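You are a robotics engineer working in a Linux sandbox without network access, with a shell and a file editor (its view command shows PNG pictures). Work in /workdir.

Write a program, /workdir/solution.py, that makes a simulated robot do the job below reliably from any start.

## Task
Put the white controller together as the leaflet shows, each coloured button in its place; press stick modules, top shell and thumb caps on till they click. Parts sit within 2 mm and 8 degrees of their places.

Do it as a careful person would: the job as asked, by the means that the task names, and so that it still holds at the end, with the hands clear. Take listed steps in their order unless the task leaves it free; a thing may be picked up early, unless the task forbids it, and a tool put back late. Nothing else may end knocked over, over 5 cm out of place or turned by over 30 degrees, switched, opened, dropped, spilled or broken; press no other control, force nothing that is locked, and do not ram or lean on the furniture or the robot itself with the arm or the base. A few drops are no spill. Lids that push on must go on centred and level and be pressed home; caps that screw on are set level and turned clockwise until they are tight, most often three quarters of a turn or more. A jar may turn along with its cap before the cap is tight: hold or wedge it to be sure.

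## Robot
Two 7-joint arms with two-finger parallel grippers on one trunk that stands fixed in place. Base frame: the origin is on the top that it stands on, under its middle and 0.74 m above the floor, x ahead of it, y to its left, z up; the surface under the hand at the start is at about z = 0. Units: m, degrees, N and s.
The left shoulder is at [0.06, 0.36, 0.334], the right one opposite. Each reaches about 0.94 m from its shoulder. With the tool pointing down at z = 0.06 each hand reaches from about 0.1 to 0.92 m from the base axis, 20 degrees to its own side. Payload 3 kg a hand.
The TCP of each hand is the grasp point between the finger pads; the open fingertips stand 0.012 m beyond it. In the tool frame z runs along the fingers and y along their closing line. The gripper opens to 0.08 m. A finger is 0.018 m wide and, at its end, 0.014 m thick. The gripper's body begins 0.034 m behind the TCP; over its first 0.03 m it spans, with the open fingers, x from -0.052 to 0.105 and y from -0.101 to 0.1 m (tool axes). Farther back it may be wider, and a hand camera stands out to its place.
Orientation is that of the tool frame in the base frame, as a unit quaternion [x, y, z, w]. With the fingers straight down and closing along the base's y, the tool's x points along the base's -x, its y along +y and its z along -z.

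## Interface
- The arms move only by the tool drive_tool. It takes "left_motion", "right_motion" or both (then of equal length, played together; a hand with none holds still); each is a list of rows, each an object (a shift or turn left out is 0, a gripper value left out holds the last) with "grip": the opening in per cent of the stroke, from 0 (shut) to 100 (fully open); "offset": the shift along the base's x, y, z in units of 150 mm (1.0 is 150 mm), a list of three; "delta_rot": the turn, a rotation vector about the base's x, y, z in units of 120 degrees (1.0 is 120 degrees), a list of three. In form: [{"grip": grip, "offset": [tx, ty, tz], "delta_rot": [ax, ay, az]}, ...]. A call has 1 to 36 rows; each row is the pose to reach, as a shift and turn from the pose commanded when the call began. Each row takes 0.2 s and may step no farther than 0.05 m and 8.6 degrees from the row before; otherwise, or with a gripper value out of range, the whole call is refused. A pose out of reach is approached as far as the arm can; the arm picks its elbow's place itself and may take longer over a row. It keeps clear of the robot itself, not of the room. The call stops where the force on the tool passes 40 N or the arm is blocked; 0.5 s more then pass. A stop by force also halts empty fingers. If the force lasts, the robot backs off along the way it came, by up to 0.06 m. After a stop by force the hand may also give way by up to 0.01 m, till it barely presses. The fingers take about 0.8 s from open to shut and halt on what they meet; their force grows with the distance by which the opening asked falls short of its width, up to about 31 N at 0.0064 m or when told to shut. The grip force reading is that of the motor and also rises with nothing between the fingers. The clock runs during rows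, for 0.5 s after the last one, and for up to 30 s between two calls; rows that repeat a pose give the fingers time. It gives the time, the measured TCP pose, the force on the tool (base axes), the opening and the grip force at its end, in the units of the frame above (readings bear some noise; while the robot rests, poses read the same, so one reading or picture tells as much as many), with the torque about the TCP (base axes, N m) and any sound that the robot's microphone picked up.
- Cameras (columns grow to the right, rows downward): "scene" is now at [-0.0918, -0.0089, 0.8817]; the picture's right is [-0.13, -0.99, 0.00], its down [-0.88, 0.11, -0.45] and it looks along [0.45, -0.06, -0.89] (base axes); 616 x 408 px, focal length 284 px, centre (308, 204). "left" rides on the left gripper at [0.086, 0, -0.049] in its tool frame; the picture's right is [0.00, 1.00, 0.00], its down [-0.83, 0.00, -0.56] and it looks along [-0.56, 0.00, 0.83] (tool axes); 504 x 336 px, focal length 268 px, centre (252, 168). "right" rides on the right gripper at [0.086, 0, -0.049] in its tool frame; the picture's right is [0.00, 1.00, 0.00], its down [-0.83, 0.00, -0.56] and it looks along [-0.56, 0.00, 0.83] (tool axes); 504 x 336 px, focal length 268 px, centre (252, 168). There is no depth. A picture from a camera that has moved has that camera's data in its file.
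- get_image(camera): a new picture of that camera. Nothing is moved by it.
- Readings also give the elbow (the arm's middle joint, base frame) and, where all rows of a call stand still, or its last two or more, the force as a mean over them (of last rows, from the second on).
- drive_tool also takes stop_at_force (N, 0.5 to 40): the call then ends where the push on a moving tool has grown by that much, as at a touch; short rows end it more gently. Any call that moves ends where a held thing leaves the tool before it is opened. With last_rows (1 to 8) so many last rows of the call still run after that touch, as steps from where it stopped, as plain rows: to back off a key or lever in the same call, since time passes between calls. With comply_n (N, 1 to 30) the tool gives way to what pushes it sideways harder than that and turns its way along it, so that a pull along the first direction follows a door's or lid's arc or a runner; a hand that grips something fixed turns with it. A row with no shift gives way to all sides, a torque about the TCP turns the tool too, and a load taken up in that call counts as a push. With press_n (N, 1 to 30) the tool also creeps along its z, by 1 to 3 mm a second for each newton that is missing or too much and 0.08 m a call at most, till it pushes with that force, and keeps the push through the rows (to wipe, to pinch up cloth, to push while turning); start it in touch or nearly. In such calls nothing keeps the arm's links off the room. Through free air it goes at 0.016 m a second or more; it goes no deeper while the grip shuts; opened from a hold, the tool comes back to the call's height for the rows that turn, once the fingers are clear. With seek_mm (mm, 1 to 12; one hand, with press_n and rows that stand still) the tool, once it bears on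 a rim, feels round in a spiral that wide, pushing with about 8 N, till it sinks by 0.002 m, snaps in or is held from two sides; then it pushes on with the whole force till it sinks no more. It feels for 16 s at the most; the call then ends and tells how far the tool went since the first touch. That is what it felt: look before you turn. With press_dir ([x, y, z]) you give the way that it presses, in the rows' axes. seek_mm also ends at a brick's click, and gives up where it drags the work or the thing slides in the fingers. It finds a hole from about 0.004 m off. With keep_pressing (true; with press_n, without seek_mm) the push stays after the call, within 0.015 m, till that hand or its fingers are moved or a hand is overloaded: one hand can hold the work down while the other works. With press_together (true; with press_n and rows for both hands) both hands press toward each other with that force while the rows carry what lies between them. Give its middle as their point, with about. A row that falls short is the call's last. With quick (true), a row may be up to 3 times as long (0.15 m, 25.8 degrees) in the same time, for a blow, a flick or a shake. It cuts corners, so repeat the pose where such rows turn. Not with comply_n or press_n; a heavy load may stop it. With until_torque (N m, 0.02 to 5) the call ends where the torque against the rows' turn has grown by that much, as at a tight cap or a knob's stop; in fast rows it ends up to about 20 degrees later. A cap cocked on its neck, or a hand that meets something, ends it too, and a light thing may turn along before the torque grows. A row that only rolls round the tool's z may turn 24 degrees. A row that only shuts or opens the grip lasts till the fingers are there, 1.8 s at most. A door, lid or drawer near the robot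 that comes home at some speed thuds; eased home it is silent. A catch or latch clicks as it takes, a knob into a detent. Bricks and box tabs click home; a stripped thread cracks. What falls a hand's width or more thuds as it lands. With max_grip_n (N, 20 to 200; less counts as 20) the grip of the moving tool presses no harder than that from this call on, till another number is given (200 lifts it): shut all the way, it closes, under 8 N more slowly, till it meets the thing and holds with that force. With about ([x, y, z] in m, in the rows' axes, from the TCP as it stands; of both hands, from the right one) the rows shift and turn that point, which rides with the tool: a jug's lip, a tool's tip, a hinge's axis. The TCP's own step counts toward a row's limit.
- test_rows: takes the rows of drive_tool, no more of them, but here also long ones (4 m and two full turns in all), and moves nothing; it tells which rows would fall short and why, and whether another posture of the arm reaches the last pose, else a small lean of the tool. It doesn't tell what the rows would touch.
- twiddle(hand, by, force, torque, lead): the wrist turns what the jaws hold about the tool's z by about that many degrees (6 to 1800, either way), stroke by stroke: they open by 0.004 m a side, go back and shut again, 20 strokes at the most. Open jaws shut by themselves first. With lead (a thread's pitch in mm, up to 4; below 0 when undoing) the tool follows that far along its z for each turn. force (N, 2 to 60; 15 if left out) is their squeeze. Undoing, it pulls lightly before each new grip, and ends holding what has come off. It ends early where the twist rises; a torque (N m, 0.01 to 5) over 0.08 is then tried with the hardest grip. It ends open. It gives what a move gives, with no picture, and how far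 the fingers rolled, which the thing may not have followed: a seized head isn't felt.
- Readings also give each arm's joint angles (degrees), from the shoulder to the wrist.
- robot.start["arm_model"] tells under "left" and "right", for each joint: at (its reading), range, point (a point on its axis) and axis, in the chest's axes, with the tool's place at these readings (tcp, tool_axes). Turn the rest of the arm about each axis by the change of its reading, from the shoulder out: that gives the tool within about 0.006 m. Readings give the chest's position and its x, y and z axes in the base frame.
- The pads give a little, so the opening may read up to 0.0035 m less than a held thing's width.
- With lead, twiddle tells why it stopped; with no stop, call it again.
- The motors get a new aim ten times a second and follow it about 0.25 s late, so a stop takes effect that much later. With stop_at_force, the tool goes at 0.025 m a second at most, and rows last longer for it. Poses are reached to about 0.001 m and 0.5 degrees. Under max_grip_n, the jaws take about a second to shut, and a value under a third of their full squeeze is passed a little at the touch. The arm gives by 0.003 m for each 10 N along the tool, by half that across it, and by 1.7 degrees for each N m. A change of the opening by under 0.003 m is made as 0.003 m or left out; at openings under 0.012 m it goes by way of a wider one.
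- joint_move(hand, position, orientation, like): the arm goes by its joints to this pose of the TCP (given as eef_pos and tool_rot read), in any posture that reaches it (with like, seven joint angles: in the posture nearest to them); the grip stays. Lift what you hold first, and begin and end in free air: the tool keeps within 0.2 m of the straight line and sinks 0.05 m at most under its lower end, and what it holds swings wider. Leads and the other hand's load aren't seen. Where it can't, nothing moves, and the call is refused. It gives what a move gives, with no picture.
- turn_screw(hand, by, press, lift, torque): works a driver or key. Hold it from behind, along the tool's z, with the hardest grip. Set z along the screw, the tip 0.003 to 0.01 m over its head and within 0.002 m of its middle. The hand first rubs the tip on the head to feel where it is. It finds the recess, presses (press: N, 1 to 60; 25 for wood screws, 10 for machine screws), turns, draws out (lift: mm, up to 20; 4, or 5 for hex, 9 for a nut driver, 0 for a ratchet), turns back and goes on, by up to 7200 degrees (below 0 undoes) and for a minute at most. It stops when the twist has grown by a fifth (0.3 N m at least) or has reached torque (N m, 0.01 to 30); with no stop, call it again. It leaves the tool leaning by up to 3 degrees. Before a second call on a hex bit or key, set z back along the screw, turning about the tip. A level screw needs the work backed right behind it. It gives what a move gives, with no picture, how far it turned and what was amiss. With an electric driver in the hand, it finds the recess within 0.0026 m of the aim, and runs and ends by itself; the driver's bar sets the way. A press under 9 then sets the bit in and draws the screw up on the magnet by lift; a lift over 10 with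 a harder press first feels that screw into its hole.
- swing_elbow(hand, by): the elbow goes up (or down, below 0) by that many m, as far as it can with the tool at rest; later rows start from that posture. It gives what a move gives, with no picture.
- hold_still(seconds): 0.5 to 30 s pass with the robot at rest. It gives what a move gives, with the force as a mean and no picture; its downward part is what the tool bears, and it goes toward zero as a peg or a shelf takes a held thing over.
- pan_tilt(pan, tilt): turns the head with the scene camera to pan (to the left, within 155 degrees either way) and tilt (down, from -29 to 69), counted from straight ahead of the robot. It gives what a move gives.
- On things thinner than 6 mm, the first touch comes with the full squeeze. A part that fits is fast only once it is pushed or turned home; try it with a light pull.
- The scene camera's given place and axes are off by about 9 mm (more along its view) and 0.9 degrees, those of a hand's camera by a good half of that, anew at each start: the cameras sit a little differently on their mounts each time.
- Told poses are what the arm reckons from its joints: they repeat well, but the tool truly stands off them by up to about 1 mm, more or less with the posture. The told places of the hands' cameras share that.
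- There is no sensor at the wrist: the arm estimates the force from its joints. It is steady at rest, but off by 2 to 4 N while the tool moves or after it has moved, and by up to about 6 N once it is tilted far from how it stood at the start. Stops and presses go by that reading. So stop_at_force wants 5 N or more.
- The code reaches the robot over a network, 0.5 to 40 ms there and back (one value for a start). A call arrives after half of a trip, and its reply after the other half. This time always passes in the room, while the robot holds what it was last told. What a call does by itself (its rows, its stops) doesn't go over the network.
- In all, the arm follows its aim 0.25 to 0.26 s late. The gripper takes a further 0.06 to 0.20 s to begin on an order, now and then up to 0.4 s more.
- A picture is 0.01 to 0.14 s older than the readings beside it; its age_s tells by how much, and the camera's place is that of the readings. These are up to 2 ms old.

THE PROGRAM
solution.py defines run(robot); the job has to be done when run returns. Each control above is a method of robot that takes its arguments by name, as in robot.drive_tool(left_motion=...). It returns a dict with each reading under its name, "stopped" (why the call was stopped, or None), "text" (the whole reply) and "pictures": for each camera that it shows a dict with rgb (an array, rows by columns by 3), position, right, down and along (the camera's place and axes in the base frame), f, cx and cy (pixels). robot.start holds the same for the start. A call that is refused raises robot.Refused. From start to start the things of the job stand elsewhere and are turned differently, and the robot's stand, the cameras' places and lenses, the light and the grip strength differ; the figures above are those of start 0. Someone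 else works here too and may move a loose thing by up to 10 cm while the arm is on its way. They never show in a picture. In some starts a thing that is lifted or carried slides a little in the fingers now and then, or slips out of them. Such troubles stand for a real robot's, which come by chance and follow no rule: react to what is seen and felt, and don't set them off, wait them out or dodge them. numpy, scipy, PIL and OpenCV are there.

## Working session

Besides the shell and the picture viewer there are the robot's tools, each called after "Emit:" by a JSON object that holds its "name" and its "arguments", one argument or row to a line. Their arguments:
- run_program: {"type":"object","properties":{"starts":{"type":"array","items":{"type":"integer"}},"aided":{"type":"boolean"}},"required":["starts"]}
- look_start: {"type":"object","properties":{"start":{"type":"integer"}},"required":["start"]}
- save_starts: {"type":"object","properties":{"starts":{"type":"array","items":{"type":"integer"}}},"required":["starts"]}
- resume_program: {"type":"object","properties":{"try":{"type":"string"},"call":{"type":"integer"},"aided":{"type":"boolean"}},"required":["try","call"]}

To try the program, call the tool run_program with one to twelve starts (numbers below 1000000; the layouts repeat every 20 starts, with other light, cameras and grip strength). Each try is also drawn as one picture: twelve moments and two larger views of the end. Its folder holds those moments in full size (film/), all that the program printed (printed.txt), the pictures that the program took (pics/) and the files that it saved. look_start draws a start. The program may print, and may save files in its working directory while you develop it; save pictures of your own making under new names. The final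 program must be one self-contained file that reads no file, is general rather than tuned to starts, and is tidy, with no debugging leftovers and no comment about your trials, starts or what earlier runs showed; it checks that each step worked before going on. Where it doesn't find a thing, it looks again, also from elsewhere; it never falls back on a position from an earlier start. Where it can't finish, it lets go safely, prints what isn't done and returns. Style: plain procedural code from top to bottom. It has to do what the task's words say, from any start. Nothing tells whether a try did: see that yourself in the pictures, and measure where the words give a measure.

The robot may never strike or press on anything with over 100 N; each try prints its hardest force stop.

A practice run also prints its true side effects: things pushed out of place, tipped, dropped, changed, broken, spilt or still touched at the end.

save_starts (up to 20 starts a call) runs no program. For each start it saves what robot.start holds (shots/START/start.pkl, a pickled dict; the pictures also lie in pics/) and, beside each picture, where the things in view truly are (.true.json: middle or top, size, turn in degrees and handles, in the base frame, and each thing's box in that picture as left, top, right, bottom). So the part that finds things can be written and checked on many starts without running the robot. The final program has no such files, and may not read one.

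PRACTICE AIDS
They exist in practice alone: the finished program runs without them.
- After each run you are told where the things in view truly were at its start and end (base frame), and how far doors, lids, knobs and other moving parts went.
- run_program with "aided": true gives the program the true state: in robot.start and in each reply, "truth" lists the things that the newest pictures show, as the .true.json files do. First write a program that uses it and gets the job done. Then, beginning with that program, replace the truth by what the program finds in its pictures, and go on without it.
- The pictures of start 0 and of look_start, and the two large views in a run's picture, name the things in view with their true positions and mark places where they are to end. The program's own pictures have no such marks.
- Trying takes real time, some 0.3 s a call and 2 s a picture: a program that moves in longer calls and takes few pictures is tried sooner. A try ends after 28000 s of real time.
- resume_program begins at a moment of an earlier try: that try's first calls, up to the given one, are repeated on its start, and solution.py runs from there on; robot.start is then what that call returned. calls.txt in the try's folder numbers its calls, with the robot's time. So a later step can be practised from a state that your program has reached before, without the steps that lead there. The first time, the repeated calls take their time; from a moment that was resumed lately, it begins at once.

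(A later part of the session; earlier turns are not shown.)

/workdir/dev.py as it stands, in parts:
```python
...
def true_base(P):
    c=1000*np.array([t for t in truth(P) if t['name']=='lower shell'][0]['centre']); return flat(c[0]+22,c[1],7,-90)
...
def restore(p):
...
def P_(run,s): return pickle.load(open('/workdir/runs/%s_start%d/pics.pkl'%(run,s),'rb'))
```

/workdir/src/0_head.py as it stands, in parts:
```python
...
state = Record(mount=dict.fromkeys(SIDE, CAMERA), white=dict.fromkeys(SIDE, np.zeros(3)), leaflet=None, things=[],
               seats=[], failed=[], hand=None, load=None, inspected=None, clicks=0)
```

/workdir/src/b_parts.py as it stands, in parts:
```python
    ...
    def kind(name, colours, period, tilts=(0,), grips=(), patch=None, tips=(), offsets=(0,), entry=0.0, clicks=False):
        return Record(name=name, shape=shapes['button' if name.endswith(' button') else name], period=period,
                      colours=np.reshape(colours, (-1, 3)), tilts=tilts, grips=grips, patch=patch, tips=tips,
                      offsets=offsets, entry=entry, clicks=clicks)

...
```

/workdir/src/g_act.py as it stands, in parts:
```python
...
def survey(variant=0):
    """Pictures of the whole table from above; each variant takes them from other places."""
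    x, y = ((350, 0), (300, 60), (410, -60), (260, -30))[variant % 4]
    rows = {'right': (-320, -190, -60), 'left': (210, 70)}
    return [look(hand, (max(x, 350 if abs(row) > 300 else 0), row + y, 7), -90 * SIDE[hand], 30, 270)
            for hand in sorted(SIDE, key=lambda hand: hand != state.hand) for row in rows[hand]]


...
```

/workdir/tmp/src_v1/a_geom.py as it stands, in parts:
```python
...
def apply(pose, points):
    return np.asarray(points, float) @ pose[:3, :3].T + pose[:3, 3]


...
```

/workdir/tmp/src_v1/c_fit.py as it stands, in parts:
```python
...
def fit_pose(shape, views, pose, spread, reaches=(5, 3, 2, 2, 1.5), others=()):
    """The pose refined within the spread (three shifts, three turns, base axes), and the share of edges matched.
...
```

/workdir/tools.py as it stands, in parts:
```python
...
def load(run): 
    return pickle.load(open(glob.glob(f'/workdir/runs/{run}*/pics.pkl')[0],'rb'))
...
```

```bash
cd /workdir && cat > t14.py <<'EOF'
from dev import *
rows=[]
for s in (0,1,2,3,4,5,6,7,8,10,11,12):
    P=P_('019',s); tb=true_base(survey(s)); tb[0,3]-=0.1
    for k in range(len(P)-1):
        a,b=P[k:k+2]
        if a['name']==b['name'] and a['name'] in('hover','check') and b['call']-a['call']==2:
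            va=restore(a); vb=restore(b)
            n=sum(t.seated for t in state.things)
            if n>4 and not (state.load and state.load.kind.name=='top shell'): continue
            sh=state.things[0]; others=[t for t in state.things[1:] if t.seated]+([state.load] if state.load else [])
            if not state.load: others.append(min((t for t in state.things if not t.seated),key=lambda t:norm((t.pose-vb.told)[:2,3])))
            at=apply(inv(tb),vb.told[:3,3])*[1,1,0]; r=[]
            start=tb.copy(); start[2,3]=state.base[2,3]
            for spread,reaches in (([1.5,1.5,.3,0,0,1],(5,3,2,1.5)),([1.5,1.5,1.5,0,0,1],(5,3,2,1.5)),([1.5,1.5,1.5,0,0,1],(3,2,1.5)),([1.5,1.5,1.5,0,0,0],(3,2,1.5)),([1.5,1.5,0,0,0,0],(3,2,1.5))):
                p,m=fit_pose(sh.kind.shape,[va,vb],start,spread,reaches,others); r+=list((apply(p,at)-apply(tb,at))[:2])
            rows.append([s,n,a['name']=='check',m,*r])
R=np.array(rows)
for n in np.unique(R[:,1]):
    for c in (0,1):
        m=(R[:,1]==n)&(R[:,2]==c)
        if m.sum(): print(int(n),['hover','check'][c],m.sum(),'match %.2f'%R[m,3].mean(),'mean',R[m,4:].mean(0),'sd',R[m,4:].std(0))
EOF
python t14.py
```

```text
1 hover 12 match 0.48 mean [ 0.3  -0.22  0.3  -0.22  0.29 -0.2   0.26 -0.05  0.26 -0.05] sd [0.31 0.38 0.31 0.38 0.28 0.34 0.22 0.3  0.21 0.3 ]
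1 check 12 match 0.46 mean [ 0.17 -0.28  0.17 -0.28  0.13 -0.23  0.12 -0.07  0.11 -0.05] sd [0.42 0.52 0.42 0.52 0.34 0.44 0.31 0.4  0.3  0.41]
2 hover 12 match 0.48 mean [ 0.07 -0.15  0.07 -0.15  0.04 -0.13 -0.02 -0.12  0.02 -0.15] sd [0.47 0.4  0.46 0.41 0.4  0.38 0.25 0.31 0.27 0.31]
2 check 12 match 0.49 mean [ 0.1  -0.26  0.1  -0.26  0.09 -0.24  0.04 -0.21  0.04 -0.21] sd [0.36 0.43 0.35 0.44 0.36 0.38 0.33 0.24 0.3  0.26]
3 hover 14 match 0.47 mean [-0.01 -0.27 -0.01 -0.28  0.01 -0.18  0.08 -0.19  0.11 -0.16] sd [0.4  0.53 0.4  0.53 0.41 0.37 0.42 0.37 0.38 0.31]
3 check 12 match 0.47 mean [-0.07 -0.25 -0.07 -0.25 -0.05 -0.13 -0.02 -0.06  0.   -0.1 ] sd [0.69 0.72 0.69 0.72 0.62 0.56 0.49 0.43 0.43 0.39]
4 hover 10 match 0.43 mean [ 0.22 -0.35  0.23 -0.37  0.13 -0.24  0.1   0.19  0.14  0.1 ] sd [0.3  0.39 0.3  0.39 0.35 0.26 0.39 0.43 0.35 0.53]
4 check 10 match 0.46 mean [ 0.15 -0.41  0.15 -0.41  0.11 -0.14  0.07  0.12  0.06  0.13] sd [0.45 0.46 0.45 0.47 0.43 0.31 0.37 0.31 0.36 0.32]
13 hover 5 match 0.51 mean [0.1  0.55 0.04 0.51 0.14 0.17 0.11 0.15 0.12 0.18] sd [0.33 0.39 0.38 0.36 0.32 0.43 0.36 0.44 0.36 0.44]
```

```bash
cd /workdir && ls && wc -l src/* && cat mk.sh && cat src/0_head.py src/a_geom.py src/b_models.py
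```

```text
ba.py
cal.pkl
cal0.npy
dev.py
ed.py
exp
gaps.py
lg.sh
lib0.py
lib1.py
m1.py
m2.py
m3.py
mk.sh
mount008.npy
mount009.npy
pics
rec.py
resume.py
runs
shots
solution.py
src
start0
sweep.py
t0.py
t1.py
t10.py
t11.py
t12.py
t13.py
t14.py
t2.py
t3.py
t4.py
t5.py
t6.py
t7.py
t8.py
t9.py
tmp
tools.py
v.py
   30 src/0_head.py
  133 src/a_geom.py
   27 src/b_models.py
   29 src/b_parts.py
  163 src/c_fit.py
  142 src/d_arm.py
  187 src/e_see.py
  205 src/f_plan.py
  340 src/g_act.py
  103 src/h_job.py
 1359 total
#!/bin/bash
# usage: mk.sh [final | experiment.py] -> solution.py
cd /workdir
if [ "$1" = final ]; then (for f in src/[0a-y]_*.py; do cat $f; echo; echo; done) | grep -v '#dev$' | python -c "import sys;print(sys.stdin.read().rstrip())" > solution.py
else (for f in src/[0a-y]_*.py; do cat $f; echo; echo; done; cat rec.py $1) > solution.py; fi
python -c "import ast;ast.parse(open('solution.py').read())"
from itertools import permutations, product

import cv2
import numpy as np
from numpy.linalg import inv, norm
from scipy import ndimage
from scipy.optimize import least_squares
from scipy.spatial import cKDTree
from scipy.spatial.transform import Rotation


class Record:
    def __init__(self, **fields):
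        self.__dict__.update(fields)


class Stuck(Exception):
    """The job cannot go on."""


VOXEL = 0.4
UPPER_ARM, FOREARM = 326.6, 392.8
SIDE = {'left': 1, 'right': -1}
DOWN = np.diag([-1.0, 1.0, -1.0, 1.0])
CAMERA = np.array([[0, -0.8271, -0.5621, 86], [1, 0, 0, 0], [0, -0.5621, 0.8271, -49], [0, 0, 0, 1]])
TRAY_SIZE, TRAY_MIDDLE = np.array([540.0, 260.0, 8.05]), np.array([0.0, 7.0, 0.0])
LEAFLET_SIZE = (420.0, 302.0)
LEANS = (-32, 51)
state = Record(mount=dict.fromkeys(SIDE, CAMERA), white=dict.fromkeys(SIDE, np.zeros(3)), leaflet=None, things=[],
               seats=[], failed=[], hand=None, load=None, inspected=None, clicks=0)
# ---------------------------------------------------------------- geometry

def frame(position=(0, 0, 0), rotvec=(0, 0, 0)):
    """A 4 x 4 pose from a shift (mm) and a rotation vector (degrees)."""
    pose = np.eye(4)
    pose[:3, :3] = cv2.Rodrigues(np.radians(np.asarray(rotvec, float)))[0]
    pose[:3, 3] = position
    return pose


def flat(x, y, z=0.0, yaw=0.0):
    return frame((x, y, z), (0, 0, yaw))


def apply(pose, points):
    return np.asarray(points, float) @ pose[:3, :3].T + pose[:3, 3]


def rotvec_of(pose):
    return Rotation.from_matrix(pose[:3, :3]).as_rotvec(degrees=True)


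def yaw_of(pose):
    return np.degrees(np.arctan2(pose[1, 0] - pose[0, 1], pose[0, 0] + pose[1, 1]))


def tilt_of(pose):
    return np.degrees(np.arccos(np.clip(pose[2, 2], -1, 1)))


def heading(vector):
    return np.degrees(np.arctan2(vector[1], vector[0]))


def wrap(angle, period=360.0):
    return (angle + period / 2) % period - period / 2


def unit(vectors):
    return vectors / np.maximum(norm(vectors, axis=-1, keepdims=True), 1e-9)


def nudged(pose, change, pivot=(0, 0, 0)):
    """The pose shifted by change[:3] and turned by change[3:6] about one of its own points, in the outer axes."""
    centre = apply(pose, pivot)
    return frame(centre + change[:3], change[3:6]) @ frame(-centre) @ pose


# ---------------------------------------------------------------- shapes of the parts

def rounded(corners):
    """The outline through corners (x, y, radius), listed anticlockwise."""
    corners = np.array(corners, float)
    points = []
    for before, (x, y, radius), after in zip(np.roll(corners, 1, 0), corners, np.roll(corners, -1, 0)):
        into, out = unit(np.array([x, y]) - before[:2]), unit(after[:2] - [x, y])
        bend = wrap(heading(out) - heading(into))
        inward = np.sign(bend) * np.array([-into[1], into[0]])
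        centre = [x, y] - into * radius * np.tan(np.radians(abs(bend)) / 2) + inward * radius
        for share in np.linspace(0, 1, int(abs(bend) / 10) + 2 if radius else 1):
            angle = np.radians(heading(-inward) + share * bend)
            points.append(centre + radius * np.array([np.cos(angle), np.sin(angle)]))
    points = np.array(points)
    return points[norm(points - np.roll(points, 1, 0), axis=1) > 0.02]


def circle(radius, x=0.0, y=0.0):
    angles = np.linspace(0, 2 * np.pi, 40, endpoint=False)
    return np.c_[x + radius * np.cos(angles), y + radius * np.sin(angles)]


def box(width, depth, x=0.0, y=0.0, yaw=0.0, radius=0.0):
    points = rounded([(i * width / 2, j * depth / 2, radius) for i, j in ((1, -1), (1, 1), (-1, 1), (-1, -1))])
    return points @ flat(0, 0, 0, yaw)[:2, :2].T + [x, y]


def cross(reach, half, x=0.0):
    arm = np.array([[reach, -half], [reach, half], [half, half]])
    return np.vstack([arm @ flat(0, 0, 0, yaw)[:2, :2].T for yaw in (0, 90, 180, 270)]) + [x, 4 if x else 0]


def inset(outline, by):
    along = unit(unit(np.roll(outline, -1, 0) - outline) + unit(outline - np.roll(outline, 1, 0)))
    return outline + by * np.c_[-along[:, 1], along[:, 0]]


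def ribs(x, y, span, length, low, high, yaw=0.0):
    """The four ribs of a square socket, their middles span apart."""
    return [(box(1.5, length, *apply(flat(x, y, 0, yaw + side), (span / 2, 0, 0))[:2], yaw + side), low, high)
            for side in (0, 90, 180, 270)]


def edge_samples(solid, spacing):
    """Rows of point, tangent, the normals of the two faces that meet there, and whether they meet sharply."""
    outline, low, high, rise, bevel = (*solid, 0.0, 0.0)[:5]
    sides = unit(np.roll(outline, -1, 0) - outline) @ [[0, -1, 0], [1, 0, 0]]
    up = np.tile([0.0, 0.0, 1.0], (len(outline), 1))
    slopes = unit(sides * rise + up * bevel)
    rims = [(outline, low, sides, -up), (inset(outline, bevel), high, slopes if rise else sides, up)]
    rows = []
    for rim, z, first, second in rims + ([(outline, high - rise, sides, slopes)] if rise else []):
        loop = np.c_[np.vstack([rim, rim[:1]]), np.full(len(rim) + 1, z)]
        lengths = np.r_[0, np.cumsum(norm(np.diff(loop, axis=0), axis=1))]
        for s in np.arange(spacing / 2, lengths[-1], spacing):
            k = np.searchsorted(lengths, s) - 1
            tangent = unit(loop[k + 1] - loop[k])
            rows.append(np.r_[loop[k] + tangent * (s - lengths[k]), tangent, first[k], second[k], first[k] @ second[k] < 0.8])
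    for corner, side, before in zip(outline, sides, np.roll(sides, 1, 0)):
        for z in np.arange(low + 0.9, high - rise - 0.5, spacing) if high - low > 2.5 else ():
            rows.append(np.r_[corner, z, 0, 0, 1, side, before, side @ before < 0.8])
    return np.array(rows)


def build(solids, spacing=1.0):
    """Edge samples and a voxel grid of a part made of prisms: (outline, low, high), and for a bevelled top also
    the bevel's height and width. Clockwise outlines are holes."""
    rows = np.vstack([edge_samples(solid, spacing) for solid in solids])
    least, most = rows[:, :3].min(0), rows[:, :3].max(0)
    grid = np.zeros(((most - least + 2) / VOXEL).astype(int)[::-1], np.uint8)
    for solid in solids:
        outline, low, high, rise, bevel = (*solid, 0.0, 0.0)[:5]
        filled = cv2.contourArea(outline.astype(np.float32), True) > 0
        for z, layer in zip(least[2] - 1 + VOXEL * np.arange(len(grid)), grid):
            if low - VOXEL / 2 <= z <= high + VOXEL / 2:
                cut = inset(outline, np.interp(z, [high - rise, high], [0, bevel])) if rise else outline
                cv2.fillPoly(layer, [np.round((cut - least[:2] + 1) / VOXEL * 16).astype(np.int32)], int(filled), shift=4)
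    grid = ndimage.binary_erosion(grid)
    inside = np.argwhere(grid)
    inside = np.random.default_rng(0).choice(inside, 80)[:, ::-1] * VOXEL + least - 1
    sparse = rows[np.unique(np.round(rows[:, :3] / 2), axis=0, return_index=True)[1], :3]
    return Record(points=rows[:, :3], tangents=rows[:, 3:6], first=rows[:, 6:9], second=rows[:, 9:12],
                           sharp=rows[:, 12] > 0, grid=grid, corner=least - 1, inside=inside, sparse=sparse,
                           middle=(least + most) / 2, size=most - least, radius=norm((most - least)[:2]) / 2)
def make_shapes():
    half = [(35.6, -29, 8), (45.0, -77.3, 18.95), (82.3, -70.0, 18.95), (70, -6.5, 20), (70, 29, 17)]
    outline = rounded(half + [(-x, y, radius) for x, y, radius in half[::-1]])
    lower = [(outline, 0, 12.6), (inset(outline, 2.4)[::-1], 2.9, 12.6)]
    for x in (-58.5, 58.5):
        lower += [(circle(12.6, x, -48), 2.9, 8.5), (circle(10.5, x, -48)[::-1], 2.9, 8.5, 0.8, 0.7)]
    lower += [(circle(3.5, x, y), 2.9, 13.7) for x, y in ((-54, 9), (54, 9), (-31.8, -18), (31.8, -18))]
    lower += [(circle(3.9, x, 20), 2.9, 13.7) for x in (-30, 24)] + [(circle(1.5, x, 20), 13.7, 19.5) for x in (-30, 24)]
    lower += [(box(32, 1.4, 0, y), 2.9, 6.2) for y in (-19.3, 13.3)] + [(box(1.4, 21, x, -3), 2.9, 6.2) for x in (-24.6, 24.6)]
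    lower += [(box(14, 2, 0, -25.3), 9.3, 16.6)] + [(box(12, 2, x, 25.2), 9.3, 16.6) for x in (-44, 44)] + [(box(2, 12, x, 3), 9.3, 16.6) for x in (-66.1, 66.1)]
    top = [(outline, 0, 18.3), (cross(12.8, 4.7, -42)[::-1], 15.7, 18.3)] + [(circle(7.9, x, -13)[::-1], 15.7, 18.3) for x in (-15, 15)]
    top += [(circle(5.5, x, y)[::-1], 15.7, 18.3) for x, y in ((29.5, 4), (54.5, 4), (42, 16.5), (42, -8.5))]
    board = [(box(126.3, 46.3, 0, 0.22, radius=10), 1.3, 3.6)] + [(circle(2.1, x, 20)[::-1], 1.3, 3.6) for x in (-30, 24)]
    board += ribs(-42, 4, 24.6, 15, 3.6, 6.1) + ribs(-15, -13, 18.3, 11, 3.6, 5.6) + ribs(15, -13, 18.3, 11, 3.6, 5.6) + ribs(42, 4, 35.4, 14, 3.6, 6.1, 45)
    board += [(box(11, 11, -3, 11), 3.6, 4.2), (box(9, 6, -3, 20), 3.6, 4.6), (box(60, 20), 0, 1.3)]
    weight = circle(8.4)[np.r_[-11:12]] + 0.0
    weight[[0, -1], 0] = -2.0
    motor = [(circle(10), 0, 18, 0.7, 0.7), (circle(10.02), 10.5, 14.2), (weight, 19, 23.5)]
    module = [(box(16, 16), 0, 11.5), (box(9, 16.1), 3, 10), (box(16.1, 9), 3, 10), (box(12, 12), 11.5, 12), (circle(3.4), 12, 15.5), (circle(2.0), 15.5, 22)]
    pad = [(box(32.7, 32.7, yaw=45, radius=7.4), 0, 2)]
    for x, y in ((12.5, 0), (0, 12.5), (-12.5, 0), (0, -12.5)):
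        pad += [(circle(7.2, x, y), 2, 6.3), (circle(5.0, x, y)[::-1], 2, 6.3, 0.8, 0.7)]
    return {'lower shell': build(lower, 2.0), 'top shell': build(top, 2.0), 'board': build(board, 1.5),
            'battery': build([(box(46, 30, radius=0.5), 0, 8)]), 'motor': build(motor), 'module': build(module, 0.7),
            'direction pad': build([(box(22.2, 22.2, radius=1.5), 0, 2.5), (cross(12, 4), 2.5, 18.5)]), 'button pad': build(pad),
            'button': build([(circle(4.5), 0, 17, 2.0, 1.0)], 0.7),
            'cap': build([(circle(6), 0, 10), (circle(9.5), 10, 14.4, 1.5, 1.4)], 0.7)}
```

```bash
cd /workdir && cat src/b_parts.py src/c_fit.py
```

```text
def make_kinds():
    """The kinds of part. colours: see colours_of; period: the turn that leaves the part alike; tilts: those at which
    it can rest; grips: direction and width; patch: half width, foot and top of the face that the fingers press on;
    tips and offsets: where the fingertips may be when it is put in; entry: the height from which it engages."""
    shapes, all_round = make_shapes(), range(0, 360, 15)

    def kind(name, colours, period, tilts=(0,), grips=(), patch=None, tips=(), offsets=(0,), entry=0.0, clicks=False):
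        return Record(name=name, shape=shapes['button' if name.endswith(' button') else name], period=period,
                      colours=np.reshape(colours, (-1, 3)), tilts=tilts, grips=grips, patch=patch, tips=tips,
                      offsets=offsets, entry=entry, clicks=clicks)

    def square(width, depth=None):
        return [(0, width), (90, depth or width), (180, width), (270, depth or width)]

    hues = {'teal': (-0.65, -0.72, 0), 'yellow': (-0.45, 0.25, -1.24), 'purple': (-0.55, 0.31, 0.63), 'orange': (-0.6, 0.61, -0.7)}
    kinds = [
        kind('lower shell', (-0.9, 0, 0), 360),
        kind('top shell', (0.3, 0.04, -0.07), 360, (0,), [(90, 58), (270, 58)], (6, 0, 18), (6,), (0, 14, -14), 8, True),
        kind('board', (-0.6, -0.6, -0.34), 360, (0,), [(90, 46.3), (270, 46.3)], (6, 1.3, 3.6), (0.9,), (20, -20, 26, -26), 6.5),
        kind('battery', (-0.3, -0.4, 0.42), 180, (0,), square(46, 30), (15, 0, 8), (4,), (0, 4, -4), 3.5),
        kind('motor', [(-0.25, 0.2, -0.45), (-0.2, 0.15, -0.25), (-0.1, 0.15, -0.1)], 360, (0, 90),
             [(turn, 20) for turn in all_round], (0, 0, 18), (11,), (0, 3, -3), 6),
        kind('module', [(-0.05, 0.01, -0.08), (-0.1, -0.12, -0.15)], 90, (0, 90), square(16), (8, 0, 11.5), (3.5, 6), (0, 3, -3), 3, True),
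        kind('direction pad', (-0.8, 0.02, 0), 90, (0, 90, 180), square(24), (4, 2.5, 18.5), (6, 10), (0, 3, -3), 3),
        kind('button pad', (0.15, 0.02, -0.07), 90, (0, 180), square(39.4), (0, 0, 6.3), (3,), (0, 3, -3), 3),
        kind('cap', (-1.25, 0.03, -0.02), 15, (0, 71, 180), [(turn, 19) for turn in all_round], (0, 9, 13), (6, 8.5), (0, 2, -2), 7, True)]
    kinds += [kind(hue + ' button', colour, 15, (0, 90, 180), [(turn, 9) for turn in all_round], (0, 0, 15), (7, 10),
                   (0, 3.5, -3.5), 5) for hue, colour in hues.items()]
    return {kind.name: kind for kind in kinds}
# ---------------------------------------------------------------- fitting shapes to pictures

def project(view, points):
    """Pixels of points given in the camera's frame."""
    return points[..., :2] / np.maximum(points[..., 2:], 1.0) * view.focal + view.centre


def camera_of(view):
    return view.told @ state.mount[view.camera]


def lookup(image, pixels, border=cv2.BORDER_REPLICATE):
    pixels = np.asarray(pixels, np.float32)
    if pixels.ndim == 2:
        return lookup(image, pixels[:, None], border)[:, 0]
    return cv2.remap(image, pixels, None, cv2.INTER_LINEAR, borderMode=border)


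def hidden(shape, points, eye, reach=24.0):
    """Which of the points the shape hides from the eye; all in the shape's frame."""
    steps = np.r_[np.arange(0.8, 5, 0.6), np.arange(5, 24, 1.0), np.arange(24, reach, 1.8)]
    rays = points[:, None] + unit(eye - points)[:, None] * steps[:, None]
    cells = np.clip(np.round((rays - shape.corner) / VOXEL).astype(int), 0, np.array(shape.grid.shape[::-1]) - 1)
    return shape.grid[cells[..., 2], cells[..., 1], cells[..., 0]].any(1)


def visible_edges(shape, to_camera, view, blockers=(), count=2000):
    """Indices, pixels and picture normals of the edge samples in sight; blockers are (shape, pose in the camera)."""
    eye = inv(to_camera)[:3, 3]
    rays = eye - shape.points
    first, second = (shape.first * rays).sum(1) > 0, (shape.second * rays).sum(1) > 0
    index = np.flatnonzero((first != second) | (shape.sharp & first))
    index = index[::len(index) // (2 * count) + 1]
    index = index[~hidden(shape, shape.points[index], eye)]
    for other, pose in blockers:
        index = index[~hidden(other, apply(inv(pose) @ to_camera, shape.points[index]), inv(pose)[:3, 3], 130.0)]
    if not len(index):
        return index, np.zeros((0, 2)), np.zeros((0, 2))
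    points = apply(to_camera, shape.points[index])
    pixels = project(view, points)
    along = project(view, points + 0.5 * shape.tangents[index] @ to_camera[:3, :3].T) - pixels
    keep = (lookup(view.free, pixels, cv2.BORDER_CONSTANT) > 0.99) & (points[:, 2] > 20)
    keep &= norm(along, axis=1) > 0.15 * view.focal / points[:, 2]
    return index[keep], pixels[keep], unit(along[keep])[:, ::-1] * [1, -1]


def find_edges(view, pixels, normals, reach):
    """For each pixel, how far along its normal the likeliest edge lies, and how clear it is (0 to 1)."""
    steps = np.arange(-reach - 1, reach + 1.01, 0.5)
    spots = pixels[:, None] + normals[:, None] * steps[:, None]
    along = normals[:, None, ::-1] * [1, -1]
    profile = sum(lookup(view.tones, spots + shift * along) for shift in (-1, 0, 1)) / 3
    slope = norm(profile[:, 2:] - profile[:, :-2], axis=2)
    before, here, after = slope[:, :-2], slope[:, 1:-1], slope[:, 2:]
    steps = steps[2:-2]
    clear = here ** 2 / (here ** 2 + view.noise ** 2) * ((here >= before) & (here > after))
    best = np.argmax(clear * np.sqrt(here) * np.exp(-(steps / reach) ** 2 * 1.5), 1)
    pick = np.arange(len(pixels)), best
    fraction = (before[pick] - after[pick]) / np.minimum(before[pick] - 2 * here[pick] + after[pick], -1e-6) / 4
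    return steps[best] + np.clip(fraction, -0.25, 0.25), clear[pick]


def fit_edges(shape, views, placed, spread, reaches=(5, 3, 2, 2, 1.5), blockers=None, start=None):
    """The parameters that lay the shape's edges on those in the views, and the share of edges matched.
    placed(parameters, view) is the shape's pose in that camera; spread is how far each parameter is likely to go."""
    spread = np.asarray(spread, float)
    values = np.zeros(len(spread)) if start is None else np.array(start, float)
    loose = np.flatnonzero(spread > 0)
    for reach in reaches:
        slopes, offsets, clears = [], [], []
        for view in views:
            pose = placed(values, view)
            index, pixels, normals = visible_edges(shape, pose, view, blockers(view) if blockers else ())
            if len(index) < 5:
                continue
            offset, clear = find_edges(view, pixels, normals, reach)
            moved = [project(view, apply(placed(values + 0.01 * np.eye(len(spread))[k], view), shape.points[index]))
                     for k in loose]
            slopes.append(np.stack([((m - pixels) * normals).sum(1) / 0.01 for m in moved], 1))
            offsets.append(offset)
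            clears.append(clear)
        if not slopes:
            return values, 0.0
        slopes, offsets, clears = np.vstack(slopes), np.concatenate(offsets), np.concatenate(clears)
        step = np.zeros(len(loose))
        for scale in (1.0, 0.6, 0.4, 0.3):
            weights = clears / (1 + ((offsets - slopes @ step) / (scale * reach)) ** 2) ** 2
            normal = slopes.T @ (slopes * weights[:, None]) + np.diag(spread[loose] ** -2)
            step = np.linalg.solve(normal, slopes.T @ (weights * offsets) - values[loose] / spread[loose] ** 2)
        values[loose] += step
    return values, float(np.mean(clears ** 3 * np.exp(-((offsets - slopes @ step) / 0.9) ** 2)))


def fit_pose(shape, views, pose, spread, reaches=(5, 3, 2, 2, 1.5), others=()):
    """The pose refined within the spread (three shifts, three turns, base axes), and the share of edges matched.
    The other things may hide parts of it."""
    def placed(values, view):
        return inv(camera_of(view)) @ nudged(pose, values, shape.middle)

    def blockers(view):
        return [(other.kind.shape, inv(camera_of(view)) @ (view.told @ other.held if other is state.load else other.pose))
                for other in others]

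    values, match = fit_edges(shape, views, placed, spread, reaches, blockers)
    return nudged(pose, values, shape.middle), match


def edge_field(view, blur):
    """The picture's edges as doubled-angle unit vectors, blurred by so many pixels."""
    if blur not in view.fields:
        gy, gx = np.gradient(view.tones, axis=(0, 1))
        power = (gx ** 2 + gy ** 2).sum(2)
        around = cv2.GaussianBlur(power, (0, 0), 2.0)
        weight = view.free / (0.5 * power + 0.5 * around + view.noise ** 2)
        field = np.dstack([(gx ** 2 - gy ** 2).sum(2) * weight, (2 * gx * gy).sum(2) * weight])
        view.fields[blur] = cv2.GaussianBlur(field, (0, 0), blur)
    return view.fields[blur]


def scan(shape, views, poses, radius, step=1.0, count=120):
    """Slide each pose over the table within the radius; gives (score, pose) of each one's best place, best first."""
    line = np.arange(-int(radius / step), int(radius / step) + 1) * step
    shifts = np.array([(x, y) for x in line for y in line if np.hypot(x, y) <= radius], np.float32)
    found = []
    for pose in poses:
        scores = np.zeros(len(shifts))
        for view in views:
            to_camera = inv(camera_of(view))
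            index, pixels, normals = visible_edges(shape, to_camera @ pose, view, count=count)
            if len(index) < 5:
                continue
            points = apply(to_camera @ pose, shape.points[index]).astype(np.float32)
            moved = project(view, points + (shifts @ to_camera[:3, :2].T.astype(np.float32))[:, None])
            blur = max(0.5, round(step * view.focal / points[:, 2].mean()) * 0.5)
            doubled = np.c_[normals[:, 0] ** 2 - normals[:, 1] ** 2, 2 * normals[:, 0] * normals[:, 1]]
            seen = lookup(edge_field(view, blur), moved, cv2.BORDER_CONSTANT)
            scores += seen.reshape(len(shifts), -1) @ doubled.ravel().astype(np.float32) / len(index) / len(views)
        found.append((scores.max(), flat(*shifts[scores.argmax()]) @ pose))
    return sorted(found, key=lambda item: -item[0])


def fit_mount(hand, shape, views, pose):
    """Find how the hand's camera sits from views of one part; gives the part's pose and the share of edges matched."""
    def placed(values, view):
        return inv(view.told @ CAMERA @ frame(values[6:9], values[9:])) @ nudged(pose, values, shape.middle)

    def misses(values):
        offsets = [project(view, apply(placed(values, view), marks)) - seen for view, seen in zip(views, targets)]
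        return np.r_[np.ravel(offsets), values / spread]

    marks, values = shape.points[::60], np.zeros(12)
    spread = np.array([8, 8, 6, 0.2, 0.2, 3, 4, 4, 6, 0.7, 0.7, 0.7])
    state.mount[hand] = CAMERA
    for radius, heights in ((18, (-9, -6, -3, 0, 3, 6, 9)), (4, (-2, 0, 2))):
        guess, targets = nudged(pose, values, shape.middle), []
        for view in views:
            tries = [nudged(guess, [0, 0, z, 0, 0, yaw], shape.middle) for z in heights for yaw in (-1.5, 0, 1.5)]
            single = fit_pose(shape, [view], scan(shape, [view], tries, radius)[0][1], [2, 2, 2, 0.2, 0.2, 1], (3, 2, 1.5))[0]
            targets.append(project(view, apply(inv(camera_of(view)) @ single, marks)))
        start = least_squares(misses, values, loss='cauchy').x
        values, match = fit_edges(shape, views, placed, spread, (3, 2, 2, 1.5), start=start)
        state.mount[hand] = CAMERA @ frame(values[6:9], values[9:])
    return nudged(pose, values, shape.middle), match
```

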